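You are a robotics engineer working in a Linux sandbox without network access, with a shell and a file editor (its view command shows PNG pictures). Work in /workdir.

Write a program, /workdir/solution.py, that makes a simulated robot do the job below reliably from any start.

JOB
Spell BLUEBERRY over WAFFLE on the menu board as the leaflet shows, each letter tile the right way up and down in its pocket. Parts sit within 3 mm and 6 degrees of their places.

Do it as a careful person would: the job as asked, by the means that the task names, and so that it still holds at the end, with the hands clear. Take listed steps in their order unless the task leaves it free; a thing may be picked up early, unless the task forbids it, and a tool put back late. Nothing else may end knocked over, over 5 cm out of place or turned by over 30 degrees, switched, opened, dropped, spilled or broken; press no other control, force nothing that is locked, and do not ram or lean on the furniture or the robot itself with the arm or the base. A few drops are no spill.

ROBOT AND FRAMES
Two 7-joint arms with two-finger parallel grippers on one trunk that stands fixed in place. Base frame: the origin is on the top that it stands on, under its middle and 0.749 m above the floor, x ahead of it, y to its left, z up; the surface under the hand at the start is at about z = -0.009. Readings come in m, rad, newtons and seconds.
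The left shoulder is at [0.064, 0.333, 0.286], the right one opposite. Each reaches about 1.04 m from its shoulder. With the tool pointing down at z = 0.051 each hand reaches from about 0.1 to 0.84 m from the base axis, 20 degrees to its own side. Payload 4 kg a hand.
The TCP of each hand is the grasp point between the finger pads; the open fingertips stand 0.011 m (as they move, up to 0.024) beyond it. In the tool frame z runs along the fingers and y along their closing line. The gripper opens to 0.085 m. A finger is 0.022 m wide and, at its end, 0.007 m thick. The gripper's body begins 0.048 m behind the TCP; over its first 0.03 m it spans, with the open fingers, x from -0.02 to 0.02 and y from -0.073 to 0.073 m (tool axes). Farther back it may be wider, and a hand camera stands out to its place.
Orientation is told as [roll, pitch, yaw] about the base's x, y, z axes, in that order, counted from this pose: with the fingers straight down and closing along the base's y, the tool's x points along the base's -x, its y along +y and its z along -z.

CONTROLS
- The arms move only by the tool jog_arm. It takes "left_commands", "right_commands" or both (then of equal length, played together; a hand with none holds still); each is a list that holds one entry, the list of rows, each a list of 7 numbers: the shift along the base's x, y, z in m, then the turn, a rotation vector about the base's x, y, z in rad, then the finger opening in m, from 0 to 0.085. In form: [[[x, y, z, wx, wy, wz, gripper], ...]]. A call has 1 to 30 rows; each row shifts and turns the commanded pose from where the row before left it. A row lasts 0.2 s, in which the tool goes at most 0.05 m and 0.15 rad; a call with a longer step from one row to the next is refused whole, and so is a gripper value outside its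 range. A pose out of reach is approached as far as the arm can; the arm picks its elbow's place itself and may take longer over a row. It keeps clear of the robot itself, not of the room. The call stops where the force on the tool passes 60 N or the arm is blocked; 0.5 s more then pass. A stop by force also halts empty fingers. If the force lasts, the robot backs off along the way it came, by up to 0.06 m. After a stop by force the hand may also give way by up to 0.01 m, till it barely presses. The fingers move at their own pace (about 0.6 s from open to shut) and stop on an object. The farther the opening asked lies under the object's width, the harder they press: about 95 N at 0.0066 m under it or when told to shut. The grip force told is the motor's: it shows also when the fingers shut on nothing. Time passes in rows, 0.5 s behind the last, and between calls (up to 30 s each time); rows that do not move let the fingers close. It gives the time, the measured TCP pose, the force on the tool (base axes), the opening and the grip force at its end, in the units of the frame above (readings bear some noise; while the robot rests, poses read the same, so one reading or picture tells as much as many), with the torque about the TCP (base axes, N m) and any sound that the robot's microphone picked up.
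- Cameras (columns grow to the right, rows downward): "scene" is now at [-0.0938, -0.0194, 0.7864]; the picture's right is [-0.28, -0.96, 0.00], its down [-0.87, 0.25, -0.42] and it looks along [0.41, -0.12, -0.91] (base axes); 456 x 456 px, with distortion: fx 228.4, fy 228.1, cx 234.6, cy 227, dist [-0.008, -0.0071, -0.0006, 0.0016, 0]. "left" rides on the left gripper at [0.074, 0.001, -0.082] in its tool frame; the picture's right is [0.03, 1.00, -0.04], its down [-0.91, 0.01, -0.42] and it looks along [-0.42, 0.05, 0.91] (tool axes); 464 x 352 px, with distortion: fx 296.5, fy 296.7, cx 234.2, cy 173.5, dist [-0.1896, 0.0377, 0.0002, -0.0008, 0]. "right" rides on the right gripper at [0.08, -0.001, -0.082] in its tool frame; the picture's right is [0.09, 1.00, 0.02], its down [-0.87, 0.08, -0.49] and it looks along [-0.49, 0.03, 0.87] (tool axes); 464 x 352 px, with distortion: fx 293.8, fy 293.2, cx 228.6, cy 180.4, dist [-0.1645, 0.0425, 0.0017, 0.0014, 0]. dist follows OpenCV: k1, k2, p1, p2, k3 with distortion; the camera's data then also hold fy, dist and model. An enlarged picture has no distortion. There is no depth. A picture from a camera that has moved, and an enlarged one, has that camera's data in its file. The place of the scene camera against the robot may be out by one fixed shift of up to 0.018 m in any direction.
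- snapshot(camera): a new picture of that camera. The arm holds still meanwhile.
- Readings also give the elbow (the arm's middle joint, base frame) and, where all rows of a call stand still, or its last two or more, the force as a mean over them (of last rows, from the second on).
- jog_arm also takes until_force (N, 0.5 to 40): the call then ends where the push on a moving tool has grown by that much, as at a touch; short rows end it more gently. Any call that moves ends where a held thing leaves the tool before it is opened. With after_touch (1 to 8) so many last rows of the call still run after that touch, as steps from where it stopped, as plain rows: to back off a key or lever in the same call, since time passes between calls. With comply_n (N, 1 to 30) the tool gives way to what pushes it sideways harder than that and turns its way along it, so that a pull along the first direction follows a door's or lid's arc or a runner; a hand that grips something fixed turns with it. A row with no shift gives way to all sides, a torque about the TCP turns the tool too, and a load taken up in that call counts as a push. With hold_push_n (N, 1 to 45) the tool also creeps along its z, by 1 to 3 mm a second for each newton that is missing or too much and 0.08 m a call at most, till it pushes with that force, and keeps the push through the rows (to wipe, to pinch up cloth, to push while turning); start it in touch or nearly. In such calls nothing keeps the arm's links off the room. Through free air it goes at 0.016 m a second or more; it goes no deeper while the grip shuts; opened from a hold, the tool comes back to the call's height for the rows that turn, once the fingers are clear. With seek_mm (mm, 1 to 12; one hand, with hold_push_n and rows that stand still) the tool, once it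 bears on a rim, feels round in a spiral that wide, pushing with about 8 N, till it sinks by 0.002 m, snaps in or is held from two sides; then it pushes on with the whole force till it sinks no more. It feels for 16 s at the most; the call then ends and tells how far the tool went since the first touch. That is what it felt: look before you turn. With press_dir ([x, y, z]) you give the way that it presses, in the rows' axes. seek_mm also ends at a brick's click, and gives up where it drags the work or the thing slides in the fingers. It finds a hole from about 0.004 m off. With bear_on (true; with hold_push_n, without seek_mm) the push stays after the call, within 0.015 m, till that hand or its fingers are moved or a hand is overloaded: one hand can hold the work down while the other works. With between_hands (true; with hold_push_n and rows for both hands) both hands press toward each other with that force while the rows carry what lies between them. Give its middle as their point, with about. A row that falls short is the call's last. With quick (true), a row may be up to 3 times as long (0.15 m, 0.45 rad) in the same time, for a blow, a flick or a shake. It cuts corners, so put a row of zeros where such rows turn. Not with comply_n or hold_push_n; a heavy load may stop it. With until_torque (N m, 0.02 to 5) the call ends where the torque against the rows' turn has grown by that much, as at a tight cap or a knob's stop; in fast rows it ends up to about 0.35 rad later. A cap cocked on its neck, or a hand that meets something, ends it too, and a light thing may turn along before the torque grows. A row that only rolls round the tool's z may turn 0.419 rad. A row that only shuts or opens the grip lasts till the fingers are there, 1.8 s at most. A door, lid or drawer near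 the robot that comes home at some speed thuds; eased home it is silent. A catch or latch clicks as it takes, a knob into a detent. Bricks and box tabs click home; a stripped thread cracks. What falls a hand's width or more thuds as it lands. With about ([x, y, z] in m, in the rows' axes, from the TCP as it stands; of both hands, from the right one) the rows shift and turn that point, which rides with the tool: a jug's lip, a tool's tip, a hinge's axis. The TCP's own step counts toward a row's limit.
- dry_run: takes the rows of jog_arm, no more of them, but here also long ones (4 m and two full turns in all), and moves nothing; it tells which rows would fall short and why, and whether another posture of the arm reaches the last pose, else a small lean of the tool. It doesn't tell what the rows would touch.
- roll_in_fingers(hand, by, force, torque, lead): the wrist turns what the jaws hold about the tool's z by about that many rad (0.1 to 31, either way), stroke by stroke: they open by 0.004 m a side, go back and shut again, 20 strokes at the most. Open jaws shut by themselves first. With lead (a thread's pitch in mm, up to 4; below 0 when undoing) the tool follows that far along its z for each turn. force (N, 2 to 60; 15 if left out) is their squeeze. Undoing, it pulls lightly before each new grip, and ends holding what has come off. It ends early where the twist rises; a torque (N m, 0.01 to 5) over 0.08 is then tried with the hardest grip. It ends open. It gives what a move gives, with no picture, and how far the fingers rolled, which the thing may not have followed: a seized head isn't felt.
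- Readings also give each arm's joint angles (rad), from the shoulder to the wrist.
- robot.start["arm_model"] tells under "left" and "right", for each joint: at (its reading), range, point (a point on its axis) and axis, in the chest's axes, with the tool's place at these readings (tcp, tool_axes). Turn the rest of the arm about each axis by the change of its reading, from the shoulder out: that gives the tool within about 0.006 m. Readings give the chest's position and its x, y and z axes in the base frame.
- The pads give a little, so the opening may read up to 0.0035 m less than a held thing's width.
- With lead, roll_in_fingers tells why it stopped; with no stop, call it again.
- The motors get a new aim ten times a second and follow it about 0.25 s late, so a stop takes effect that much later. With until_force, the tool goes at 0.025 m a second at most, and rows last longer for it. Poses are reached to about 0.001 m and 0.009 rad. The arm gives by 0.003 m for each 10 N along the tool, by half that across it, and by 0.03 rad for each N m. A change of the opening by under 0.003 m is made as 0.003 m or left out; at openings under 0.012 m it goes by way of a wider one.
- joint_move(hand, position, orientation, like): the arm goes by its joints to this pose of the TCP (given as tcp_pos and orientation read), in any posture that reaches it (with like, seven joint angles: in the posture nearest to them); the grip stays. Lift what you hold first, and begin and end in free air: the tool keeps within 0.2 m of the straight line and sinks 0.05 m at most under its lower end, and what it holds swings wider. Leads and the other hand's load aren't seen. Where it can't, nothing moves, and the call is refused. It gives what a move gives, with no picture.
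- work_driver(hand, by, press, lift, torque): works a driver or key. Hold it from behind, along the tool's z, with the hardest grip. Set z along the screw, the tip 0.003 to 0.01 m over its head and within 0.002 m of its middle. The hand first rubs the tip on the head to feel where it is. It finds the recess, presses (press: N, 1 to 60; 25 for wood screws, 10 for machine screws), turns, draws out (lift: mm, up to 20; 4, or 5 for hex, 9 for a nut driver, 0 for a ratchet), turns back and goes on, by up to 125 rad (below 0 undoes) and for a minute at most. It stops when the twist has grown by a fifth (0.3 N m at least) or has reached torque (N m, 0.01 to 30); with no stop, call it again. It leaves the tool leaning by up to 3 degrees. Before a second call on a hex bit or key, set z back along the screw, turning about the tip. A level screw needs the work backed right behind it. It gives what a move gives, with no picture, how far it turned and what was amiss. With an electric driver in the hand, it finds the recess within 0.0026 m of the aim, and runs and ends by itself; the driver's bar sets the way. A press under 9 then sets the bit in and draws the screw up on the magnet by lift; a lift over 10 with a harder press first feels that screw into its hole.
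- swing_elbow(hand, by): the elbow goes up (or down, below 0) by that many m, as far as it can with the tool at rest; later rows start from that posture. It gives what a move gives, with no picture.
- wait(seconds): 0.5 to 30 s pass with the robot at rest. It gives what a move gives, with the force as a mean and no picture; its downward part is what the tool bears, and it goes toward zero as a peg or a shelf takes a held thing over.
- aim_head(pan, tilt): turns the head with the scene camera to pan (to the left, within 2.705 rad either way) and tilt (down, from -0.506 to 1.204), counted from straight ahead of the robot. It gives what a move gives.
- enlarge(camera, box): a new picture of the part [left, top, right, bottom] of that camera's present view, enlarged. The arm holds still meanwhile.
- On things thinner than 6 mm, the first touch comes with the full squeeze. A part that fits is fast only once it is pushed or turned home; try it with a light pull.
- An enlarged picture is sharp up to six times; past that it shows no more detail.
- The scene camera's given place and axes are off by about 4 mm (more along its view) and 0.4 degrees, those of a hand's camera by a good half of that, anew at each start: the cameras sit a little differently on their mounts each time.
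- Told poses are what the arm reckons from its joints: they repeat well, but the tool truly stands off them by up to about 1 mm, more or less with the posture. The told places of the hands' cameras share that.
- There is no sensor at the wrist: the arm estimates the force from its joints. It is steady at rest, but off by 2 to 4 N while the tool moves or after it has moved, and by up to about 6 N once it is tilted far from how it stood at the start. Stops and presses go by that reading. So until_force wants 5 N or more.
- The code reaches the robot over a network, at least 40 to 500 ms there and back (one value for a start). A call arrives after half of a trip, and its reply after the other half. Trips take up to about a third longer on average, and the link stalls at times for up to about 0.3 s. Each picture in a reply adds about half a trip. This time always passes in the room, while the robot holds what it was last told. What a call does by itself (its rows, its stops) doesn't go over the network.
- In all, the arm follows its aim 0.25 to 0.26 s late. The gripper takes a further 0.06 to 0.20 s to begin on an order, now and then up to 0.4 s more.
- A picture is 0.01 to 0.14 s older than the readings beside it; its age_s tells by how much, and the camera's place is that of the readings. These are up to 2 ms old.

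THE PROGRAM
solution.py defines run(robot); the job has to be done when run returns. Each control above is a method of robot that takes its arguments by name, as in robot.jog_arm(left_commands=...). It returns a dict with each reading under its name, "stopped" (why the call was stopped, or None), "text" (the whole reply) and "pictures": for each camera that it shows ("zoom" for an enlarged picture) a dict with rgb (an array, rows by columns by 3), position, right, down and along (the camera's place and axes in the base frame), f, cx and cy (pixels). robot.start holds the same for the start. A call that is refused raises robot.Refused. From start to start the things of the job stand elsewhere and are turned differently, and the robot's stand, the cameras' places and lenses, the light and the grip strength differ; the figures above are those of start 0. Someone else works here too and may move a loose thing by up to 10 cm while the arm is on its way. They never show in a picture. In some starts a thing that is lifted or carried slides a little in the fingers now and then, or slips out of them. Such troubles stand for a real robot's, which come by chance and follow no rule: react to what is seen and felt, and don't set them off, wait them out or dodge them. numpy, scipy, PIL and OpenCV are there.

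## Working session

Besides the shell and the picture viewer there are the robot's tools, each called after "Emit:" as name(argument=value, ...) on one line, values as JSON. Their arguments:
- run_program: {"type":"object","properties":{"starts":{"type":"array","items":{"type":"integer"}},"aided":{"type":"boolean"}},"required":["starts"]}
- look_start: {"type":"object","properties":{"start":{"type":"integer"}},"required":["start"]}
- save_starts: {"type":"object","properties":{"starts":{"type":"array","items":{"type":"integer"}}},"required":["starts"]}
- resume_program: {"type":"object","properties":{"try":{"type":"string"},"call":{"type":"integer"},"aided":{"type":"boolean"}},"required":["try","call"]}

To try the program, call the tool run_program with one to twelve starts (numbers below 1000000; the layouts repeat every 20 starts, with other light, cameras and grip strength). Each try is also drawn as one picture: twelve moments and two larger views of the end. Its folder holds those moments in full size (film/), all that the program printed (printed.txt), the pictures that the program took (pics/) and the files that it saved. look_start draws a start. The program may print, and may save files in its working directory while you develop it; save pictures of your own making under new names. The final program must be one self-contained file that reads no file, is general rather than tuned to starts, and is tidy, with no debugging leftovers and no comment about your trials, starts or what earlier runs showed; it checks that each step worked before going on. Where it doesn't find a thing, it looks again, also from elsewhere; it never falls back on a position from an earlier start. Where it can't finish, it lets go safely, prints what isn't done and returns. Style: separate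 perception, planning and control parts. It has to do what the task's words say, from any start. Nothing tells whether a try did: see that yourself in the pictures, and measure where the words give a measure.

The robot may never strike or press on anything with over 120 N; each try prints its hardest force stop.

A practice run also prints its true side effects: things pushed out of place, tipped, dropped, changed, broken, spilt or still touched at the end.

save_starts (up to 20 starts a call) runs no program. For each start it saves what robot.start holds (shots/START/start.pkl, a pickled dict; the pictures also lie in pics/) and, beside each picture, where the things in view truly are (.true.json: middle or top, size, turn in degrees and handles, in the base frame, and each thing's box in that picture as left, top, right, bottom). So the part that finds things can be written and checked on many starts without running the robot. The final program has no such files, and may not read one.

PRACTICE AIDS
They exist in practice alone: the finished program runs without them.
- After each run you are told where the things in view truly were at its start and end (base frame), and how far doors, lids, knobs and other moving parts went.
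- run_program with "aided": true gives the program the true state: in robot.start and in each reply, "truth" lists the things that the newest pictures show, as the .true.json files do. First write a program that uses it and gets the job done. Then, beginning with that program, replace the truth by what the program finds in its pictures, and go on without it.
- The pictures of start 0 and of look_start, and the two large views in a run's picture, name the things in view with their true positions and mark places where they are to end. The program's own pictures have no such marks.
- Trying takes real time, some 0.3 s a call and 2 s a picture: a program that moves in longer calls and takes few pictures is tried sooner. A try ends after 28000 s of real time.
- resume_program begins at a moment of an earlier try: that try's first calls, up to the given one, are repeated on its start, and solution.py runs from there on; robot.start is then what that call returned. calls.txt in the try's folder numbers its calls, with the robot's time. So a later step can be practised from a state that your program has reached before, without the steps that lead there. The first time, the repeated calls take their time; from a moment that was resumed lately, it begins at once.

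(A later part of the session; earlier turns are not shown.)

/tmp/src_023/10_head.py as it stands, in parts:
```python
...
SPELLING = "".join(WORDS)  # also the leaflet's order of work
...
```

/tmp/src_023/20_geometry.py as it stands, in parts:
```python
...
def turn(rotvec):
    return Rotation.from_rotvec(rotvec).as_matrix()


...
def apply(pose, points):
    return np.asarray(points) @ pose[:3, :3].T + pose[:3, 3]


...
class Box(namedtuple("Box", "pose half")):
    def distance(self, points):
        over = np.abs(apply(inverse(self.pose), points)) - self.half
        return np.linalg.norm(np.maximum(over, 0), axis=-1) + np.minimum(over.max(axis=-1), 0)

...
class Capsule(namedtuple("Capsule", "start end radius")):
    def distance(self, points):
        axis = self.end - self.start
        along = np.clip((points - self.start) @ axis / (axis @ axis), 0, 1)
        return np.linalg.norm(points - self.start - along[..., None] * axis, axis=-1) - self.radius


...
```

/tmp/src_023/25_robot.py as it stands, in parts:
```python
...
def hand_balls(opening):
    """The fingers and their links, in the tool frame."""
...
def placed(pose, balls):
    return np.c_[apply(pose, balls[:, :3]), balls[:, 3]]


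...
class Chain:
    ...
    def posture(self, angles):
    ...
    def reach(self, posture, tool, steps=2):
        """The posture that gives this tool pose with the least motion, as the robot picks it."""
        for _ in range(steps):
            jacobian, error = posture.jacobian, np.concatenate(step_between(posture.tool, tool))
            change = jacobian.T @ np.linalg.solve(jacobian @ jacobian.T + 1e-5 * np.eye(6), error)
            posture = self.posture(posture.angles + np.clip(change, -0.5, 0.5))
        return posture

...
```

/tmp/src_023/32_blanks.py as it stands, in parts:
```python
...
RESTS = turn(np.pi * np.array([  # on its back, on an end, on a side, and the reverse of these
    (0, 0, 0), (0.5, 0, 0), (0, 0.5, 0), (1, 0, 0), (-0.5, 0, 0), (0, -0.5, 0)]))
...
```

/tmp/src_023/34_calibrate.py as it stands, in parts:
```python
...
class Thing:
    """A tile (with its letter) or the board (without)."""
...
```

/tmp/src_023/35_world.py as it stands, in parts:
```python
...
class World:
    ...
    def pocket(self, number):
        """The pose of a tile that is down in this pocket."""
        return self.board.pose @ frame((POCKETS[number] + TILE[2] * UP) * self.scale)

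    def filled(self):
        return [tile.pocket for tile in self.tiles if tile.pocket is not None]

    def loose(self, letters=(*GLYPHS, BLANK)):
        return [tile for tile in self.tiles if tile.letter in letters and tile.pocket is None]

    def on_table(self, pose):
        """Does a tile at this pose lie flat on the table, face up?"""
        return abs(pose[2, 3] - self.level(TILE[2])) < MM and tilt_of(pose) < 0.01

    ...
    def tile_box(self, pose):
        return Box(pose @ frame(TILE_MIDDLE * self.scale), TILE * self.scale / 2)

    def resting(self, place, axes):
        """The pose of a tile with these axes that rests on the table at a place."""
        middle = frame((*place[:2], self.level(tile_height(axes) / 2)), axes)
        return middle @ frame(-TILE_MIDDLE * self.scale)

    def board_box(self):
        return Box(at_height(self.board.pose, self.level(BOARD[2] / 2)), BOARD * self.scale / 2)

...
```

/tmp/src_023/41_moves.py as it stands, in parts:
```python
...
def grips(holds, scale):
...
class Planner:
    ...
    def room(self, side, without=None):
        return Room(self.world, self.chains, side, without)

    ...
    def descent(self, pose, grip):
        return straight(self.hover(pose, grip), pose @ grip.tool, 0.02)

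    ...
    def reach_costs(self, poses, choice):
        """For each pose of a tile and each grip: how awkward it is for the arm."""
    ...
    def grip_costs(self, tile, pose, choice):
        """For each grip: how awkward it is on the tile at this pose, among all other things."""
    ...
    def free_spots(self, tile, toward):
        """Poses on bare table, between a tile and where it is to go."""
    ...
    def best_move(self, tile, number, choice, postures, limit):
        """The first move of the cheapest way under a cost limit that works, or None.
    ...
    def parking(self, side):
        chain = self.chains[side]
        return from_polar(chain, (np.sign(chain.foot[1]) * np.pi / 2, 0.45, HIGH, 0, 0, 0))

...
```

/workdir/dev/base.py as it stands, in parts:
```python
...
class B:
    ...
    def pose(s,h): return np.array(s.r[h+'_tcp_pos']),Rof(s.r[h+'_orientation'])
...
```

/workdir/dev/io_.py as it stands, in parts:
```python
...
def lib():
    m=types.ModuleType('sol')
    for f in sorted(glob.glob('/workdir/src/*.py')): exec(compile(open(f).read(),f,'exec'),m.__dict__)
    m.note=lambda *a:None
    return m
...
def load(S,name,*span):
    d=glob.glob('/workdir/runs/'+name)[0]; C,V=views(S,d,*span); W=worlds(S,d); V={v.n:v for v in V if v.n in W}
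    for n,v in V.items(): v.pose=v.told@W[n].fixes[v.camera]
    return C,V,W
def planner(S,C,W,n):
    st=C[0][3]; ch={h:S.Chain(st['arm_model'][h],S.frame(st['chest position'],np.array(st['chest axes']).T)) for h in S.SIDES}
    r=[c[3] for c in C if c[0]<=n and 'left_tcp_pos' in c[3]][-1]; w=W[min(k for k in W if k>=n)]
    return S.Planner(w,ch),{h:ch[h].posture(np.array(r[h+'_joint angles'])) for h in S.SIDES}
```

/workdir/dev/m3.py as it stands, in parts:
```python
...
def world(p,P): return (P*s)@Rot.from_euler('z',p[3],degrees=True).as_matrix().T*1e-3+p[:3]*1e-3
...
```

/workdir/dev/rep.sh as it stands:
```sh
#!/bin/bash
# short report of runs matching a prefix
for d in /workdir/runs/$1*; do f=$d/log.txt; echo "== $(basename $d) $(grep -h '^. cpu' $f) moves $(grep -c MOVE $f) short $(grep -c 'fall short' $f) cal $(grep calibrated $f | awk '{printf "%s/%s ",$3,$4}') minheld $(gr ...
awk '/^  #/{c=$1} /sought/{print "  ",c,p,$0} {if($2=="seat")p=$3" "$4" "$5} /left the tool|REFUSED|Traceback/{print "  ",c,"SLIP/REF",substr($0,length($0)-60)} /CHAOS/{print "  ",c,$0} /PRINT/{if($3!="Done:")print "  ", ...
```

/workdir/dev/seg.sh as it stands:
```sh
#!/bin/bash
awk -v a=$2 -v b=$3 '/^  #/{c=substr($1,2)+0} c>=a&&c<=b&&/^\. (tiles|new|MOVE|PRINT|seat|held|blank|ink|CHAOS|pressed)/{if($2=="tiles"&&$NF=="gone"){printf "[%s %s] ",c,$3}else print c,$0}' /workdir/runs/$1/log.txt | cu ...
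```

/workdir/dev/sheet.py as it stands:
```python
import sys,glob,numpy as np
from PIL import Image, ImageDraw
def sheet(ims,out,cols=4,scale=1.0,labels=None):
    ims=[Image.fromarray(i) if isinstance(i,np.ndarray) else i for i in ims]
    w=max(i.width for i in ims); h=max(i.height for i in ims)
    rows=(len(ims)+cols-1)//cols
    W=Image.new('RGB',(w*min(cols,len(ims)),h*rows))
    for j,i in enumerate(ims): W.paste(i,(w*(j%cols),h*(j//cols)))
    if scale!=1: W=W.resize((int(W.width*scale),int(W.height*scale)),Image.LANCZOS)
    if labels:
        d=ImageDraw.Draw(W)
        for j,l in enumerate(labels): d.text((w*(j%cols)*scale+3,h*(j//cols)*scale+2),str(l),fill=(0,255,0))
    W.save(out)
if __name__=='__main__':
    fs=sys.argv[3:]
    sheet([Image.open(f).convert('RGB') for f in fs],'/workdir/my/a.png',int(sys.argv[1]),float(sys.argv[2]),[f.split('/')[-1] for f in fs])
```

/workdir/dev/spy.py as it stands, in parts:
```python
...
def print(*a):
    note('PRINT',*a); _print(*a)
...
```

Emit:
run_program(starts=[162,166], aided=true)

```text
start 162: the program ran to its end; ended at 3619 s after 1579 calls; force stops 0; side effects: none; picture: runs/025_start162/film.png
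truly, at the start (base frame, m): menu board middle [0.204, 0.531, 0.001], turned -84.0 degrees; letter b tile middle [0.197, 0.766, -0.001], turned 58.0 degrees; letter l tile middle [0.289, 0.267, -0.001], turned 110.0 degrees; letter u tile middle [0.24, 0.843, -0.001], turned -129.0 degrees; letter e tile middle [0.075, 0.809, -0.001], turned 103.0 degrees; letter b tile middle [0.214, 0.192, -0.001], turned 108.0 degrees; letter e tile middle [-0.016, 0.66, -0.001], turned -166.0 degrees; letter r tile middle [0.356, 0.031, -0.001], turned -6.0 degrees; letter r tile middle [-0.019, 0.84, -0.001], turned -93.0 degrees; letter y tile middle [0.034, 0.17, -0.001], turned 149.0 degrees; letter w tile middle [0.372, 0.195, -0.001], turned 16.0 degrees; letter a tile middle [-0.007, 0.57, -0.001], turned 121.0 degrees; letter f tile middle [0.115, 0.245, -0.001], turned 166.0 degrees; letter f tile middle [0.275, 0.765, -0.001], turned -124.0 degrees; letter l tile middle [0.198, 0.087, -0.001], turned -121.0 degrees; letter e tile middle [0.378, 0.766, -0.001], turned -47.0 degrees
truly, at the end (base frame, m): 
Setback: the left hand lost its tile.
No L can be had.
No L can be had.
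No L can be had.
Not done: the L of WAFFLE, pocket 14.

start 166: the program ran to its end; ended at 908 s after 401 calls; force stops 0; side effects: none; picture: runs/025_start166/film.png
truly, at the start (base frame, m): menu board middle [0.311, 0.136, 0.008], turned -103.0 degrees; letter b tile middle [0.454, 0.42, 0.006], turned 33.0 degrees; letter l tile middle [0.346, 0.641, 0.006], turned -125.0 degrees; letter u tile middle [0.44, -0.197, 0.006], turned -124.0 degrees; letter e tile middle [0.308, 0.393, 0.006], turned -130.0 degrees; letter b tile middle [0.495, -0.093, 0.006], turned -120.0 degrees; letter r tile middle [0.085, -0.021, 0.006], turned 95.0 degrees; letter r tile middle [0.285, -0.194, 0.006], turned 69.0 degrees; letter y tile middle [0.187, 0.336, 0.006], turned 161.0 degrees; letter a tile middle [0.118, -0.169, 0.006], turned 95.0 degrees; letter f tile middle [0.401, -0.316, 0.006], turned -71.0 degrees; letter f tile middle [0.379, 0.375, 0.006], turned -174.0 degrees; letter l tile middle [0.318, 0.504, 0.006], turned 80.0 degrees; letter e tile middle [0.382, -0.224, 0.006], turned -103.0 degrees; letter p tile middle [0.296, -0.111, 0.006], turned -86.0 degrees; leaflet middle [0.589, 0.143, 0.122], turned -99.0 degrees
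truly, at the end (base frame, m): menu board middle [0.311, 0.136, 0.008], turned -103.0 degrees; letter b tile middle [0.367, 0.291, 0.021], turned -103.0 degrees; letter l tile middle [0.358, 0.251, 0.021], turned -103.0 degrees; letter u tile middle [0.348, 0.212, 0.021], turned -103.0 degrees; letter e tile middle [0.32, 0.091, 0.021], turned -103.0 degrees; letter b tile middle [0.33, 0.131, 0.021], turned -103.0 degrees; letter e tile middle [0.235, 0.049, 0.021], turned -103.0 degrees; letter r tile middle [0.302, 0.012, 0.021], turned -103.0 degrees; letter r tile middle [0.312, 0.052, 0.021], turned -103.0 degrees; letter y tile middle [0.293, -0.028, 0.021], turned -103.0 degrees; letter w tile middle [0.282, 0.248, 0.021], turned -103.0 degrees; letter a tile middle [0.272, 0.208, 0.021], turned -103.0 degrees; letter f tile middle [0.263, 0.168, 0.021], turned -104.0 degrees; letter f tile middle [0.254, 0.128, 0.021], turned -103.0 degrees; letter l tile middle [0.245, 0.089, 0.021], turned -103.0 degrees; letter e tile middle [0.339, 0.172, 0.021], turned -103.0 degrees
Done: the board reads BLUEBERRY over WAFFLE.
```

```bash
cd /workdir && dev/rep.sh 025_start162; cat dev/io_.py dev/show.py dev/truths.py | head -80
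```

```text
== 025_start162 . cpu 548 moves 21 short 0 cal 110/0.344 166/0.401  minheld 0.86 pressed 0.3 1.8 
   #135 SLIP/REF g left the tool; the commanded pose is now the measured one']
   #137 . PRINT Setback: the left hand lost its tile.
   #393 . tiles PBWKR gone F
   #579 . tiles PWK gone F
   #760 . tiles PWK gone F
   #817 . tiles YPWK gone F
   #1320 . PRINT No L can be had.
   #1406 . PRINT No L can be had.
   #1495 . PRINT No L can be had.
   #1579 . PRINT Not done: the L of WAFFLE pocket 14.
import pickle,cv2,numpy as np,glob,types
np.set_printoptions(suppress=True,linewidth=200,precision=4)
def calls(d,lo=0,hi=1e9):
    f=open(d+'/calls.pkl','rb'); out=[]
    while True:
        try: c=pickle.load(f)
        except (EOFError,pickle.UnpicklingError): return out
        if not lo<=c[0]<=hi: c[3]['pictures']={}
        for p in c[3]['pictures'].values(): p['rgb']=cv2.imdecode(p['rgb'],1)
        out.append(c)
def lib():
    m=types.ModuleType('sol')
    for f in sorted(glob.glob('/workdir/src/*.py')): exec(compile(open(f).read(),f,'exec'),m.__dict__)
    m.note=lambda *a:None
    return m
def views(S,d,*span):
    """(call number, View) for all pictures of a run, with the robot masked"""
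    C=calls(d,*span); st=C[0][3]; ch={h:S.Chain(st['arm_model'][h],S.frame(st['chest position'],np.array(st['chest axes']).T)) for h in S.SIDES}; last=st; out=[]
    for n,name,k,r in C:
        if 'left_tcp_pos' in r: last=r
        for c,p in r['pictures'].items():
            c=k.get('camera',c); B=[]
            for h in S.SIDES:
                T=S.frame(last[h+'_tcp_pos'],S.Rotation.from_euler('xyz',last[h+'_orientation']).as_matrix()@S.TOOL_DOWN)
                B+=[S.placed(T,S.hand_balls(last[h+'_grip_width'])),ch[h].link_balls(ch[h].posture(np.array(last[h+'_joint angles'])))]
                if h!=c: B.append(S.placed(T,S.WRIST_BALLS))
            v=S.View(c,p,np.eye(4),np.concatenate(B)); v.n=n; v.r=last; out.append(v)
    return C,out
def worlds(S,d):
    f=open(d+'/world.pkl','rb'); out={}
    while True:
        try: n,x=pickle.load(f)
        except EOFError: return out
        w=S.World(); w.fixes,w.table,w.scale,w.doubt=x['fixes'],x['table'],x['scale'],x['doubt']; w.places=list(x['places'])
        w.bare=np.unpackbits(x['bare'])[:w.bare.size].reshape(w.bare.shape)>0
        if x['board'] is not None: w.board=S.Thing(x['board'])
        if x['leaflet'] is not None: w.leaflet=S.Convex(x['leaflet'])
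        for l,p,k,px in x['tiles']: t=S.Thing(p,l); t.pocket=k; t.pixel=px; w.tiles.append(t)
        out[n]=w
def load(S,name,*span):
    d=glob.glob('/workdir/runs/'+name)[0]; C,V=views(S,d,*span); W=worlds(S,d); V={v.n:v for v in V if v.n in W}
    for n,v in V.items(): v.pose=v.told@W[n].fixes[v.camera]
    return C,V,W
def planner(S,C,W,n):
    st=C[0][3]; ch={h:S.Chain(st['arm_model'][h],S.frame(st['chest position'],np.array(st['chest axes']).T)) for h in S.SIDES}
    r=[c[3] for c in C if c[0]<=n and 'left_tcp_pos' in c[3]][-1]; w=W[min(k for k in W if k>=n)]
    return S.Planner(w,ch),{h:ch[h].posture(np.array(r[h+'_joint angles'])) for h in S.SIDES}
import sys,os; sys.path.insert(0,'/workdir/dev')
from io_ import *
from sheet import sheet
if os.path.exists('/workdir/my/a.png'): os.remove('/workdir/my/a.png')
ims=[];L=[]; N=[int(a) for a in sys.argv[3:] if a.isdigit()]
for a in sys.argv[3:]:
    if not a.isdigit(): C={c[0]:c for c in calls(glob.glob('/workdir/runs/'+a+'*')[0] if not os.path.isdir('/workdir/runs/'+a) else "/workdir/runs/"+a,min(N),max(N)+20)}; continue
    n=int(a)
    while C[n][1] not in('snapshot','enlarge'): n+=1
    ims.append(list(C[n][3]['pictures'].values())[0]['rgb']); L.append(str(n))
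sheet(ims,'/workdir/my/a.png',int(sys.argv[1]),float(sys.argv[2]),L)
import json,glob,numpy as np
def truth(i):
    T={}
    for d in glob.glob('/workdir/shots/*'):
        if int(d.split('/')[-1])%20==i%20:
            for f in glob.glob(d+'/pics/*.true.json'):
                J=json.load(open(f))
                for t in (J if isinstance(J,list) else J['things']):
                    if 'centre' in t: T[(t['name'],tuple(np.round(t['centre'][:2],2)))]=t
    out=[]
    for t in T.values():
        if not any(u['name']==t['name'] and np.linalg.norm(np.subtract(u['centre'],t['centre']))<.01 for u in out): out.append(t)
    return out
```

View /workdir/runs/025_start162/film.png

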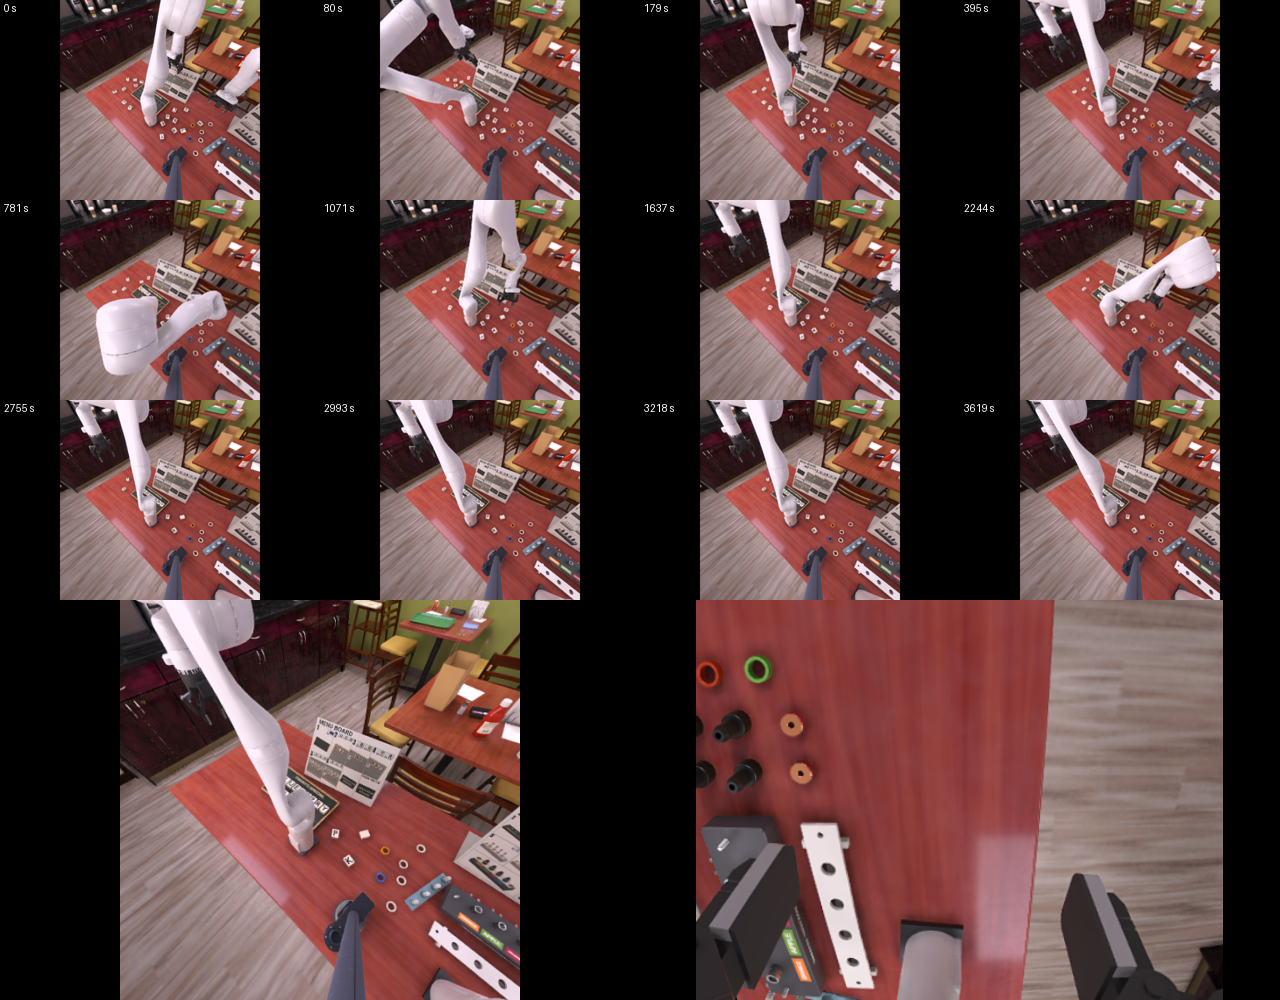

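```bash
cd /workdir && dev/seg.sh 025_start162 125 260 | cut -c1-300 | head -30; echo; grep -c '^. blank' runs/025_start162/log.txt;  awk '/^  #/{c=$1} /^. blank/{print c,$0}' runs/025_start162/log.txt | head -50; cat src/32_blanks.py
```

```text
125 . new tile B [0.206 0.683 0.0232] -84.1 1.21e-06
[125 B] 125 . MOVE 1 L left 2 0 0 2.03 [0.198 0.0875 0.00771] [0.21 0.646 0.0232]
[129 LK] [137 BP] 137 . PRINT Setback: the left hand lost its tile.
[140 PLBWFK] [143 PBLFWRK] [147 PBLWFRK] [150 PLBFWKR] [153 PLFBKWR] [156 LWBFK] [159 PLRBFWK] [165 BRWK] [168 BLWR] [171 PBLRW] [174 BPWL] [178 BKWL] [181 BLWP] 181 . blank 0.96 10 [0.288 0.171 0.0193] [0.0414 -0.00573 1.0]
181 . ink 0.00575 0.16
181 . MOVE 1 L left 2 12 0.316 3.12 [0.288 0.268 0.00771] [0.21 0.644 0.0232]
[187 BLP] 194 . held match 0.873 [-0.4 0.2 0.3 0.1 -0.0 -4.1]
[194 gone] 196 . seat [0.2 0.2 -0.3 1.5 0.1 -2.6] [-0.4 1.1 4.4]
199 . new tile L [0.21 0.646 0.0232] -84.1 0
[199 BL] [204 PBFWKR] [207 PBFWRK] [211 PYBWFRK] [214 PFBWKR] [217 PFBWKR] [220 BWF] [223 PRBFWK] [229 BWRK] [232 BWR] [235 PBRW] [238 BPW] [242 BW] [245 BWP] 245 . blank 0.958 10 [0.288 0.171 0.0193] [-0.00637 -0.021 1.0]
245 . ink 0.00594 0.16
245 . MOVE 2 U left 0 0 0 0.246 [0.24 0.844 0.00771] [0.214 0.606 0.0232]
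[251 TU] 258 . held match 0.934 [-0.5 0.8 -0.2 -0.3 -0.0 0.5]
[258 BL] 260 . seat [0.4 0.4 0.0 -0.1 -2.0 2.0] [0.2 -0.8 6.6]

22
#181 . blank 0.96 10 [0.288 0.171 0.0193] [0.0414 -0.00573 1.0]
#245 . blank 0.958 10 [0.288 0.171 0.0193] [-0.00637 -0.021 1.0]
#308 . blank 0.96 10 [0.288 0.171 0.0193] [0.039 -0.00859 1.0]
#372 . blank 0.959 10 [0.288 0.171 0.0193] [-0.00959 -0.00832 1.0]
#427 . blank 0.957 10 [0.288 0.171 0.0193] [-0.018 -0.0193 1.0]
#493 . blank 0.959 10 [0.288 0.171 0.0193] [0.035 -0.00422 1.0]
#556 . blank 0.959 10 [0.288 0.171 0.0193] [0.0201 -0.0125 1.0]
#613 . blank 0.958 10 [0.288 0.171 0.0193] [-0.00246 -0.062 1.0]
#676 . blank 0.958 10 [0.288 0.171 0.0193] [0.0433 -0.0158 1.0]
#738 . blank 0.959 10 [0.288 0.171 0.0193] [-0.0153 -0.0174 1.0]
#794 . blank 0.958 10 [0.288 0.171 0.0193] [-0.0103 -0.0591 1.0]
#851 . blank 0.96 10 [0.288 0.171 0.0193] [-0.0113 -0.0141 1.0]
#914 . blank 0.953 10 [0.288 0.171 0.0193] [0.0526 -0.00974 1.0]
#977 . blank 0.953 10 [0.288 0.171 0.0193] [0.013 -0.00498 1.0]
#1040 . blank 0.956 10 [0.288 0.171 0.0193] [0.00932 -0.00527 1.0]
#1103 . blank 0.958 10 [0.288 0.171 0.0193] [0.0139 -0.00208 1.0]
#1166 . blank 0.957 10 [0.288 0.171 0.0193] [0.0448 -0.00176 1.0]
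#1230 . blank 0.957 10 [0.288 0.171 0.0193] [-0.000996 -0.0177 1.0]
#1320 . blank 0.956 10 [0.288 0.165 0.0193] [-0.0208 -0.0419 1.0]
#1406 . blank 0.955 10 [0.288 0.165 0.0193] [-0.023 -0.0224 1.0]
#1495 . blank 0.957 10 [0.288 0.165 0.0193] [-0.0317 -0.00237 1.0]
#1558 . blank 0.958 10 [0.288 0.171 0.0193] [-0.00628 -0.00565 1.0]
# =============================================================================
# Perception: tiles by their outline
# =============================================================================

BLANK = "?"  # stands for the letter of a tile that lies on another face
RESTS = turn(np.pi * np.array([  # on its back, on an end, on a side, and the reverse of these
    (0, 0, 0), (0.5, 0, 0), (0, 0.5, 0), (1, 0, 0), (-0.5, 0, 0), (0, -0.5, 0)]))


def tile_height(axes):
    return np.abs(axes[2]) @ TILE


@lru_cache(None)
def tile_edges():
    """Points on a tile's edges, from its middle, and the normals of the two faces at each."""
    normals = np.r_[np.eye(3), -np.eye(3)]
    return np.swapaxes([((a + b + share * np.cross(a, b)) * (TILE / 2 - 0.4 * MM), a, b)
                        for a, b in itertools.combinations(normals, 2) if a @ b == 0
                        for share in np.linspace(-0.75, 0.75, 4)], 0, 1)


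def outline_match(views, middles, scale, width):
    """For each pose of a tile's middle: how much paler its outline is inside than outside."""
    points, first, second = tile_edges()
    axes, places = middles[:, :3, :3], middles[:, None, :3, 3]
    inner, outer = ((points * scale + out * unit(first + second)) @ axes.swapaxes(1, 2) + places
                    for out in (-width, width))
    met, length = 0, 1
    for view in views:
        rays = (view.eye - places) @ axes - points
        outline = ((rays * first).sum(axis=2) > 0) != ((rays * second).sum(axis=2) > 0)
        shown = outline & view.shows(outer)
        step = sample(view.pale, view.project(inner)) - sample(view.pale, view.project(outer))
        met += (np.tanh(4 * step) * shown).sum(axis=1)
        length += 0.7 * shown.sum(axis=1) + 0.3 * outline.sum(axis=1)
    return met / length


def pale_spots(view, level):
    """Places of this level where the picture shows a pale patch of about a tile's size."""
    def wider_than(width, image):
        disc = cv2.getStructuringElement(cv2.MORPH_ELLIPSE, (round(width / PLAN_STEP),) * 2)
        return cv2.morphologyEx(image, cv2.MORPH_OPEN, disc)

    points = PLAN_GRID + level * UP
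    plan = np.exp(sample(view.pale, view.project(points)))
    excess = wider_than(15 * MM, plan * view.shows(points)) - 1.5 * wider_than(63 * MM, plan)
    excess = cv2.GaussianBlur(np.maximum(excess, 0), (0, 0), 3)
    while excess.max() > 10:
        spot = points.reshape(-1, 3)[excess.argmax()]
        excess[np.linalg.norm(points - spot, axis=2) < 0.04] = 0
        yield spot


def fit_outline(views, place, levels, scale):
    """Match and middle of the tile that the first view shows at a place, by a narrowing search.

    The search starts from all ways in which a tile can rest on these levels.
    """
    generator, pixel = np.random.default_rng(0), views[0].project(place)
    middles = np.array([
        frame(views[0].on_level(pixel, level + tile_height(rest) * scale / 2),
              turn(UP * yaw) @ rest)
        for level in levels for rest in RESTS[:3] for yaw in np.arange(12) * np.pi / 12])
    for width, kept in np.geomspace((5 * MM, len(middles)), (1.2 * MM, 2), 14):
        tries = np.repeat(middles, 1500 // len(middles), axis=0)
        changes = generator.normal(0, width / 2, (len(tries), 6))
        changes[::len(tries) // len(middles)] = 0
        tries[:, :3, 3] += changes[:, :3]
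        tries[:, :3, :3] = tries[:, :3, :3] @ turn(changes[:, 3:] / (20 * MM))
        scores = outline_match(views, tries, scale, width).reshape(len(middles), -1)
        best = np.argsort(-scores.max(axis=1))[:round(kept)]
        middles = tries[best * scores.shape[1] + scores.argmax(axis=1)[best]]
    return scores.max(), middles[0]


def lettered_face(views, middle, scale):
    """The pose of the broad face that bears the letter: one that shows ink, else a hidden one."""
    def ink(pose):
        points, contrasts = apply(pose, FACE_GRID * 0.85 * scale), []
        for view in views:
            shown = view.shows(points)
            if unit(view.eye - pose[:3, 3]) @ pose[:3, 2] > 0.3 and shown.mean() > 0.35:
                shades = np.log1p(sample(view.grey, view.project(points))[shown])
                contrasts.append(unshaded(shades, shown).std())
        return np.median(contrasts) if contrasts else 0.16

    faces = [middle @ frame(axes=rest) @ frame(-TILE_MIDDLE * scale) for rest in RESTS[::3]]
    note("ink", *map(float, map(ink, faces)))
    return max(faces, key=ink)
```

```bash
cd /workdir && cat dev/why.py; cat > /tmp/w1.py <<'E'
import sys; sys.path.insert(0,'/workdir/dev')
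from io_ import *
import time
S=lib(); C,V,W=load(S,'025_start162',0,0)
P,po=planner(S,C,W,1321); w=P.world
print([(t.letter,t.pose[:3,3].round(3)) for t in w.loose()]); print(w.table,w.scale,{h:po[h].angles.round(1) for h in po})
for n in range(1318,1335):
    if n in W: print(n,[t.letter for t in W[n].loose()])
P,po=planner(S,C,W,182); w=P.world
print([(t.letter,t.pose[:3,3].round(3)) for t in w.loose()])
t=w.loose('?')[0]; print(t.pose)
ch=list(S.grips(S.TURNING_HOLDS,w.scale))
c=P.grip_costs(t,t.pose,ch); r=P.reach_costs([t.pose],ch)[0]
for g,a,b in zip(ch,c,r):
    if b<np.inf: print(g[:4],round(a,2),round(b,2))
fb=P.first_blocked
def f(tile,legs,postures):
    b=fb(tile,legs,postures); print(b,[(p[:2,3].round(2).tolist(),g[:3]) for p,g in legs]); return b
P.first_blocked=f
t0=time.time(); m=P.best_move(t,1,ch,po,np.inf); print(m and m.cost,time.time()-t0)
print(len(P.free_spots(t,w.pocket(1)[:3,3]))/48, [p[:2,3].round(2) for p in P.free_spots(t,w.pocket(1)[:3,3])[::48]])
E
python3 /tmp/w1.py | cut -c1-330 | head -70
```

```text
def why(S,P,tile,pose,choice=None):
    import numpy as np
    w=P.world
    for h in S.SIDES:
        room=P.room(h,tile); names=['Lplate','Lconn','Lcol','Lsh','Rplate','Rconn','Rcol','Rsh','mast','foot','bracket','unseen','leaflet']
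        for g in S.grips(choice or S.PLAIN_GRIPS,w.scale):
            tool=pose@g.tool; c=S.strain(P.chains[h],tool); ch=P.chains[h]
            span=np.linalg.norm(S.apply(tool,-S.UP*ch.hand_length)-ch.points[1])
            if g.side!=h or not .24<span<.735: continue
            B=np.r_[S.hand_balls(g.width+.004),S.WRIST_BALLS]; way=P.descent(pose,g); b=np.concatenate([S.placed(t,B) for t in way]); o=[]
            for j,(s,m) in enumerate(room.tall+[(s,.0015) for s in room.low]):
                d=s.distance(b[:,:3])-b[:,3]
                if d.min()<m: o.append('%s %.0f@%s'%(names[j] if j<len(room.tall) else 'low',d.min()*1e3,(B[d.argmin()%len(B),:3]*1e3).round().astype(int)))
            print(' ',h[0],g.quarter,g.lean,'span %.3f cost %.1f'%(span,c),*o)
[('P', array([0.191, 0.262, 0.008])), ('K', array([0.147, 0.138, 0.008])), ('E', array([0.074, 0.81 , 0.008])), ('T', array([0.18 , 0.905, 0.008]))]
-0.009700396874110366 0.9673625114035422 {'left': array([-1.4,  0.3,  0.3,  1.3, -0.1,  1.6,  0.1]), 'right': array([ 0.4,  0.8, -0.8,  1.5,  0.3,  0.9, -2. ])}
1320 ['P', 'K', 'E', 'T']
1324 ['P', 'K', 'E', 'T']
1325 ['P', 'K', 'E', 'T']
1328 ['P', 'K', 'E', 'T']
1331 ['P', 'K', 'E', 'T']
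1332 ['P', 'K', 'E', 'T']
1333 ['P', 'K', 'E', 'T']
1334 ['P', 'K', 'E', 'T']
[('B', array([0.214, 0.193, 0.008])), ('Y', array([0.034, 0.17 , 0.008])), ('F', array([0.115, 0.246, 0.008])), ('P', array([0.191, 0.262, 0.008])), ('R', array([0.355, 0.031, 0.008])), ('W', array([0.371, 0.196, 0.008])), ('L', array([0.288, 0.268, 0.008])), ('K', array([0.147, 0.137, 0.008])), ('A', array([-0.008,  0.571,  0.0
[[ 0.4793  0.8773  0.0249  0.288 ]
 [ 0.8767 -0.4799  0.0336  0.1714]
 [ 0.0414  0.0057 -0.9991 -0.0097]
 [ 0.      0.      0.      1.    ]]
('left', 0, np.float64(-157.5), 1) 1.98 1.98
('right', 0, np.float64(-157.5), 1) 5.59 5.59
('left', 0, np.float64(-135.0), 1) 3.49 3.49
('right', 0, np.float64(-135.0), 1) 11.22 11.22
('left', 0, np.float64(135.0), 1) 1.0 1.0
('left', 0, np.float64(157.5), 1) 1.68 1.68
('right', 0, np.float64(157.5), 1) 1.07 1.07
('left', 0, np.float64(180.0), 1) 3.18 3.18
('right', 0, np.float64(180.0), 1) 1.0 1.0
('right', 1, np.float64(-157.5), 1) 1.0 1.0
('right', 1, np.float64(-135.0), 1) inf 1.0
('left', 1, np.float64(135.0), 1) 1.0 1.0
('right', 1, np.float64(135.0), 1) 1.0 1.0
('left', 1, np.float64(157.5), 1) 1.0 1.0
('right', 1, np.float64(157.5), 1) 1.0 1.0
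('left', 1, np.float64(180.0), 1) 3.14 3.14
('right', 1, np.float64(180.0), 1) 1.0 1.0
('left', 2, np.float64(-157.5), 1) 2.75 2.75
('right', 2, np.float64(-157.5), 1) 4.65 4.65
('left', 2, np.float64(-135.0), 1) 4.76 4.76
('left', 2, np.float64(135.0), 1) 1.0 1.0
('right', 2, np.float64(135.0), 1) 6.75 6.75
('left', 2, np.float64(157.5), 1) 1.0 1.0
('right', 2, np.float64(157.5), 1) 5.59 5.59
('left', 2, np.float64(180.0), 1) 3.18 3.18
('right', 2, np.float64(180.0), 1) 4.15 4.15
('left', 3, np.float64(-157.5), 1) 3.85 3.85
('right', 3, np.float64(-157.5), 1) 1.0 1.0
('left', 3, np.float64(-135.0), 1) 4.36 4.36
('right', 3, np.float64(-135.0), 1) 1.0 1.0
('right', 3, np.float64(135.0), 1) inf 1.0
('right', 3, np.float64(157.5), 1) 1.0 1.0
('left', 3, np.float64(180.0), 1) 3.4 3.4
('right', 3, np.float64(180.0), 1) 1.0 1.0
2 [([0.29, 0.17], ('right', 1, np.float64(135.0))), ([0.35, 0.13], ('right', 1, np.float64(135.0))), ([0.35, 0.13], ('right', 1, np.float64(45.0))), ([0.3, 0.2], ('right', 1, np.float64(45.0)))]
2 [([0.29, 0.17], ('right', 1, np.float64(135.0))), ([0.35, 0.13], ('right', 1, np.float64(135.0))), ([0.35, 0.13], ('right', 3, np.float64(-45.0))), ([0.3, 0.2], ('right', 3, np.float64(-45.0)))]
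1 [([0.29, 0.17], ('right', 1, np.float64(135.0))), ([0.31, 0.2], ('right', 1, np.float64(135.0))), ([0.31, 0.2], ('left', 1, np.float64(45.0))), ([0.45, 0.1], ('left', 1, np.float64(45.0)))]
1 [([0.29, 0.17], ('right', 3, np.float64(-135.0))), ([0.31, 0.2], ('right', 3, np.float64(-135.0))), ([0.31, 0.2], ('left', 1, np.float64(45.0))), ([0.45, 0.1], ('left', 1, np.float64(45.0)))]
1 [([0.29, 0.17], ('left', 0, np.float64(135.0))), ([0.55, 0.23], ('left', 0, np.float64(135.0))), ([0.55, 0.23], ('left', 2, np.float64(-45.0))), ([0.3, 0.2], ('left', 2, np.float64(-45.0)))]
1 [([0.29, 0.17], ('left', 2, np.float64(135.0))), ([0.55, 0.23], ('left', 2, np.float64(135.0))), ([0.55, 0.23], ('left', 0, np.float64(-45.0))), ([0.3, 0.2], ('left', 0, np.float64(-45.0)))]
1 [([0.29, 0.17], ('left', 1, np.float64(135.0))), ([0.55, 0.23], ('left', 1, np.float64(135.0))), ([0.55, 0.23], ('left', 3, np.float64(-45.0))), ([0.3, 0.2], ('left', 3, np.float64(-45.0)))]
1 [([0.29, 0.17], ('right', 1, np.float64(135.0))), ([0.55, 0.23], ('right', 1, np.float64(135.0))), ([0.55, 0.23], ('left', 3, np.float64(-45.0))), ([0.3, 0.2], ('left', 3, np.float64(-45.0)))]
1 [([0.29, 0.17], ('right', 3, np.float64(-135.0))), ([0.55, 0.23], ('right', 3, np.float64(-135.0))), ([0.55, 0.23], ('left', 3, np.float64(-45.0))), ([0.3, 0.2], ('left', 3, np.float64(-45.0)))]
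1 [([0.29, 0.17], ('left', 0, np.float64(135.0))), ([0.55, 0.22], ('left', 0, np.float64(135.0))), ([0.55, 0.22], ('right', 0, np.float64(45.0))), ([0.3, 0.2], ('right', 0, np.float64(45.0)))]
1 [([0.29, 0.17], ('left', 2, np.float64(135.0))), ([0.55, 0.22], ('left', 2, np.float64(135.0))), ([0.55, 0.22], ('left', 0, np.float64(-45.0))), ([0.3, 0.2], ('left', 0, np.float64(-45.0)))]
1 [([0.29, 0.17], ('left', 1, np.float64(135.0))), ([0.55, 0.22], ('left', 1, np.float64(135.0))), ([0.55, 0.22], ('left', 3, np.float64(-45.0))), ([0.3, 0.2], ('left', 3, np.float64(-45.0)))]
1 [([0.29, 0.17], ('right', 1, np.float64(135.0))), ([0.36, 0.11], ('right', 1, np.float64(135.0))), ([0.36, 0.11], ('right', 1, np.float64(45.0))), ([0.3, 0.2], ('right', 1, np.float64(45.0)))]
1 [([0.29, 0.17], ('right', 3, np.float64(-135.0))), ([0.36, 0.11], ('right', 3, np.float64(-135.0))), ([0.36, 0.11], ('right', 1, np.float64(45.0))), ([0.3, 0.2], ('right', 1, np.float64(45.0)))]
1 [([0.29, 0.17], ('left', 0, np.float64(135.0))), ([0.54, 0.14], ('left', 0, np.float64(135.0))), ([0.54, 0.14], ('left', 2, np.float64(-45.0))), ([0.3, 0.2], ('left', 2, np.float64(-45.0)))]
1 [([0.29, 0.17], ('left', 2, np.float64(135.0))), ([0.54, 0.14], ('left', 2, np.float64(135.0))), ([0.54, 0.14], ('left', 0, np.float64(-45.0))), ([0.3, 0.2], ('left', 0, np.float64(-45.0)))]
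1 [([0.29, 0.17], ('left', 1, np.float64(135.0))), ([0.54, 0.14], ('left', 1, np.float64(135.0))), ([0.54, 0.14], ('left', 3, np.float64(-45.0))), ([0.3, 0.2], ('left', 3, np.float64(-45.0)))]
1 [([0.29, 0.17], ('right', 1, np.float64(135.0))), ([0.54, 0.14], ('right', 1, np.float64(135.0))), ([0.54, 0.14], ('left', 3, np.float64(-45.0))), ([0.3, 0.2], ('left', 3, np.float64(-45.0)))]
1 [([0.29, 0.17], ('right', 3, np.float64(-135.0))), ([0.54, 0.14], ('right', 3, np.float64(-135.0))), ([0.54, 0.14], ('left', 3, np.float64(-45.0))), ([0.3, 0.2], ('left', 3, np.float64(-45.0)))]
1 [([0.29, 0.17], ('left', 0, np.float64(135.0))), ([0.53, 0.13], ('left', 0, np.float64(135.0))), ([0.53, 0.13], ('left', 2, np.float64(-45.0))), ([0.3, 0.2], ('left', 2, np.float64(-45.0)))]
1 [([0.29, 0.17], ('left', 2, np.float64(135.0))), ([0.53, 0.13], ('left', 2, np.float64(135.0))), ([0.53, 0.13], ('left', 0, np.float64(-45.0))), ([0.3, 0.2], ('left', 0, np.float64(-45.0)))]
```

```bash
cd /workdir && cat src/20_geometry.py | sed -n 55,100p; cat > /tmp/w2.py <<'E'
import sys; sys.path.insert(0,'/workdir/dev')
from io_ import *
import time,collections
S=lib(); C,V,W=load(S,'025_start162',0,0)
P,po=planner(S,C,W,182); t=P.world.loose('?')[0]
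for n in (182,1321):
  P,po=planner(S,C,W,n); w=P.world
  if n!=182: w.tiles.append(t)
  ch=list(S.grips(S.TURNING_HOLDS,w.scale))
  fb=P.first_blocked; R=collections.Counter()
  names=['Lplate','Lconn','Lcol','Lsh','Rplate','Rconn','Rcol','Rsh','mast','foot','bracket','unseen','leaflet']
  def f(tile,legs,postures):
    b=fb(tile,legs,postures)
    if b is None: return b
    pose,g=legs[b]; room=P.room(g.side,tile)
    B=np.r_[S.hand_balls(g.width+.004),S.WRIST_BALLS]; bb=np.concatenate([S.placed(t,B) for t in P.descent(pose,g)]); o=[]
    for j,(s,m) in enumerate(room.tall+[(s,.0015) for s in room.low]):
        d=s.distance(bb[:,:3])-bb[:,3]
        if d.min()<m: o.append(names[j] if j<len(room.tall) else 'tile' if j-len(room.tall)<len(room.tiles) else 'table' if isinstance(s,S.Convex) else 'board')
    R[(b,tuple(o))]+=1
    return b
  P.first_blocked=f
  t0=time.time(); m=P.best_move(t,13,ch,po,np.inf); print(m and m.cost,time.time()-t0,R)
  print([p[:2,3].round(2).tolist() for p in P.free_spots(t,w.pocket(13)[:3,3])[::48]])
E
python3 /tmp/w2.py
```

```text
def tilt_of(pose):
    return np.arccos(np.clip(pose[2, 2], -1, 1))


def step_between(a, b):
    """Shift and rotation vector, in base axes, that lead from pose a to pose b."""
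    return b[:3, 3] - a[:3, 3], Rotation.from_matrix(b[:3, :3] @ a[:3, :3].T).as_rotvec()


def near(a, b, distance, angle=np.inf):
    shift, rotvec = step_between(a, b)
    return np.linalg.norm(shift) < distance and np.linalg.norm(rotvec) < angle


def corners(half):
    return np.array(list(itertools.product((-1, 1), repeat=3))) * half


class Box(namedtuple("Box", "pose half")):
    def distance(self, points):
        over = np.abs(apply(inverse(self.pose), points)) - self.half
        return np.linalg.norm(np.maximum(over, 0), axis=-1) + np.minimum(over.max(axis=-1), 0)

    def corners(self):
        return apply(self.pose, corners(self.half))


class Capsule(namedtuple("Capsule", "start end radius")):
    def distance(self, points):
        axis = self.end - self.start
        along = np.clip((points - self.start) @ axis / (axis @ axis), 0, 1)
        return np.linalg.norm(points - self.start - along[..., None] * axis, axis=-1) - self.radius


class Convex(namedtuple("Convex", "planes")):
    def distance(self, points):
        return (points @ self.planes[:, :3].T + self.planes[:, 3]).max(axis=-1)


None 0.9036636352539062 Counter({(1, ('unseen',)): 31, (1, ('unseen', 'leaflet')): 15, (1, ('Lsh',)): 4, (2, ('Lsh',)): 2, (1, ('mast', 'bracket', 'unseen')): 1, (1, ('Lplate', 'Lconn', 'Lcol', 'Lsh')): 1, (1, ('Lplate', 'Lconn', 'Lcol')): 1, (2, ('unseen',)): 1, (2, ('mast', 'bracket', 'unseen')): 1, (1, ('mast', 'bracket')): 1, (2, ('mast', 'bracket')): 1, (1, ('leaflet',)): 1})
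[[0.3, 0.2], [0.36, 0.12], [-0.0, 0.24], [-0.0, 0.45], [0.07, 0.1], [0.46, 0.2], [-0.05, 0.33], [0.45, 0.1], [-0.02, 0.12], [-0.09, 0.42], [0.55, 0.22], [-0.08, 0.51], [0.54, 0.14], [-0.11, 0.16], [0.48, 0.02], [-0.08, 0.62]]
None 3.768711805343628 Counter({(1, ('unseen',)): 12, (1, ('unseen', 'leaflet')): 11, (2, ('unseen', 'leaflet')): 7, (1, ('leaflet',)): 5, (1, ('Lcol', 'Lsh')): 4, (1, ('Lconn', 'Lcol', 'Lsh')): 2, (2, ('Lcol', 'Lsh')): 2, (1, ()): 2, (1, ('Lconn', 'Lcol')): 1, (3, ('Lconn', 'Lcol', 'Lsh')): 1, (3, ('Lplate', 'Lconn', 'Lcol', 'Lsh')): 1, (1, ('Lplate', 'Lconn', 'Lcol', 'Lsh')): 1, (3, ('unseen', 'leaflet')): 1, (0, ()): 1, (2, ('Lconn', 'Lcol')): 1, (2, ('Lconn', 'Lcol', 'Lsh')): 1, (3, ()): 1, (2, ()): 1, (2, ('Lsh',)): 1, (3, ('Lcol', 'Lsh')): 1, (3, ('unseen',)): 1, (1, ('Lsh',)): 1, (3, ('leaflet',)): 1})
[[0.27, 0.3], [0.36, 0.29], [0.12, 0.22], [0.37, 0.2], [0.22, 0.12], [0.03, 0.22], [0.07, 0.14], [0.34, 0.1], [-0.0, 0.45], [-0.05, 0.32], [0.15, 0.06], [0.46, 0.18], [-0.06, 0.21], [0.43, 0.09], [-0.02, 0.12], [-0.0, 0.54]]
```

```bash
cd /workdir && cat > dev/tumble.py <<'E'
"""Offline: can the planner bring a randomly dropped tile back into its pocket?"""
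import sys; sys.path.insert(0,'/workdir/dev')
from io_ import *
import time,collections,os,copy
S=lib(); part=int(sys.argv[1]); N=int(sys.argv[2]); tot=collections.Counter(); T=[]
runs=sorted(os.path.basename(d) for d in glob.glob('/workdir/runs/019*')+glob.glob('/workdir/runs/020*'))
for name in runs[part::2]:
    C,V,W=load(S,name,0,0); rng=np.random.default_rng(int(name[-3:])+(int(sys.argv[3]) if len(sys.argv)>3 else 0))
    ns=[n for n,w in W.items() if not w.doubt and w.loose(S.SPELLING) and len(w.filled())<15]
    for i in range(N):
        n=int(rng.choice(ns)); P,po=planner(S,C,W,n); w=P.world=copy.deepcopy(P.world)
        po={h:P.chains[h].reach(P.chains[h].posture(np.array(S.PARKED_ANGLES)),P.parking(h),8) for h in po}
        cand=[(k,t) for k in range(15) if k not in w.filled() for t in w.loose(S.SPELLING[k]) if w.on_table(t.pose)]
        if not cand: continue
        k,t=cand[0]; w.tiles.remove(t)
        for _ in range(200):
            s=rng.random()**2; p=t.pose[:3,3]*(1-s)+s*w.pocket(k)[:3,3]+rng.normal(0,.03,3); r=rng.choice([1,2,3,3,4,5])
            pose=w.resting(p,S.turn(S.UP*rng.uniform(0,6.28))@S.RESTS[r]); box=w.tile_box(pose)
            pts=S.apply(box.pose,np.array(list(S.itertools.product((-1,-.5,0,.5,1),repeat=3)))*box.half)
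            sol=[w.tile_box(o.pose) for o in w.tiles]+[w.board_box()]+[x for x,_ in P.room('left').tall if not isinstance(x,S.Unseen)]
            if all(x.distance(pts).min()>.001 for x in sol): break
        b=S.Thing(pose,S.BLANK if r==3 else t.letter); w.tiles.append(b); t0=time.process_time()
        ch=list(S.grips(S.TURNING_HOLDS,w.scale)); m=P.best_move(b,k,ch,po,np.inf); T.append(time.process_time()-t0)
        ok=bool(m); first=np.isfinite(P.grip_costs(b,b.pose,ch)).sum()
        tot[(r==3,ok)]+=1
        if not ok:
            print(name,n,'rest',r,pose[:2,3].round(3),'first grips',first,'spots',len(P.free_spots(b,w.pocket(k)[:3,3]))//48,'%.1fs'%T[-1],flush=True)
            pickle.dump((name,n,k,pose,b.letter,t.pose),open('/tmp/tumble_%s_%d.pkl'%(name[-3:],i),'wb'))
print(dict(tot),'time median %.1f max %.1f'%(np.median(T),max(T)))
E
export OMP_NUM_THREADS=1 OPENBLAS_NUM_THREADS=1; (timeout 560 python3 dev/tumble.py 0 8 > /tmp/t0.txt 2>&1 & timeout 560 python3 dev/tumble.py 1 8 > /tmp/t1.txt 2>&1; wait); cat /tmp/t0.txt /tmp/t1.txt
```

```text
019_start140 323 rest 3 [ 0.385 -0.402] first grips 9 spots 16 0.9s
019_start142 205 rest 3 [0.251 0.213] first grips 21 spots 16 0.7s
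019_start142 331 rest 3 [0.376 0.208] first grips 26 spots 16 0.8s
019_start142 151 rest 2 [-0.115  0.589] first grips 0 spots 16 0.1s
019_start142 293 rest 3 [0.047 0.193] first grips 5 spots 16 0.7s
019_start144 377 rest 2 [0.07 0.23] first grips 5 spots 16 1.6s
019_start146 241 rest 3 [0.213 0.323] first grips 5 spots 16 1.2s
019_start146 276 rest 3 [0.222 0.39 ] first grips 9 spots 16 0.8s
020_start152 78 rest 3 [ 0.427 -0.339] first grips 4 spots 16 1.3s
020_start152 436 rest 3 [ 0.12  -0.066] first grips 8 spots 16 1.1s
020_start154 339 rest 3 [0.064 0.562] first grips 5 spots 16 0.8s
020_start154 105 rest 3 [0.285 0.575] first grips 15 spots 16 0.7s
020_start156 402 rest 3 [ 0.183 -0.418] first grips 3 spots 16 0.9s
020_start156 177 rest 3 [ 0.166 -0.445] first grips 3 spots 16 1.2s
020_start158 247 rest 5 [ 0.29  -0.364] first grips 0 spots 16 0.2s
020_start158 117 rest 4 [ 0.088 -0.026] first grips 0 spots 16 0.2s
020_start158 382 rest 3 [0.295 0.185] first grips 24 spots 16 1.9s
{(np.False_, True): 50, (np.True_, False): 13, (np.True_, True): 13, (np.False_, False): 4} time median 0.6 max 1.9
019_start143 290 rest 3 [0.186 0.168] first grips 18 spots 16 1.2s
019_start147 101 rest 3 [ 0.259 -0.392] first grips 10 spots 16 1.0s
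020_start153 355 rest 3 [ 0.41  -0.333] first grips 17 spots 16 0.9s
020_start153 162 rest 3 [ 0.31  -0.456] first grips 15 spots 16 0.8s
020_start155 486 rest 3 [0.147 0.131] first grips 12 spots 16 1.3s
020_start155 148 rest 2 [0.189 0.656] first grips 9 spots 16 1.1s
020_start155 459 rest 1 [0.087 0.248] first grips 1 spots 16 1.3s
020_start155 257 rest 3 [ 0.305 -0.117] first grips 34 spots 16 0.9s
020_start159 147 rest 3 [ 0.332 -0.564] first grips 13 spots 16 0.9s
020_start159 456 rest 5 [ 0.271 -0.55 ] first grips 5 spots 16 0.2s
020_start159 245 rest 3 [0.157 0.165] first grips 20 spots 16 0.8s
020_start159 271 rest 3 [ 0.389 -0.411] first grips 8 spots 16 1.0s
020_start159 393 rest 3 [ 0.108 -0.418] first grips 2 spots 16 0.8s
020_start159 278 rest 3 [0.25  0.057] first grips 27 spots 16 0.9s
{(np.False_, True): 52, (np.True_, True): 14, (np.True_, False): 11, (np.False_, False): 3} time median 0.6 max 1.6
```

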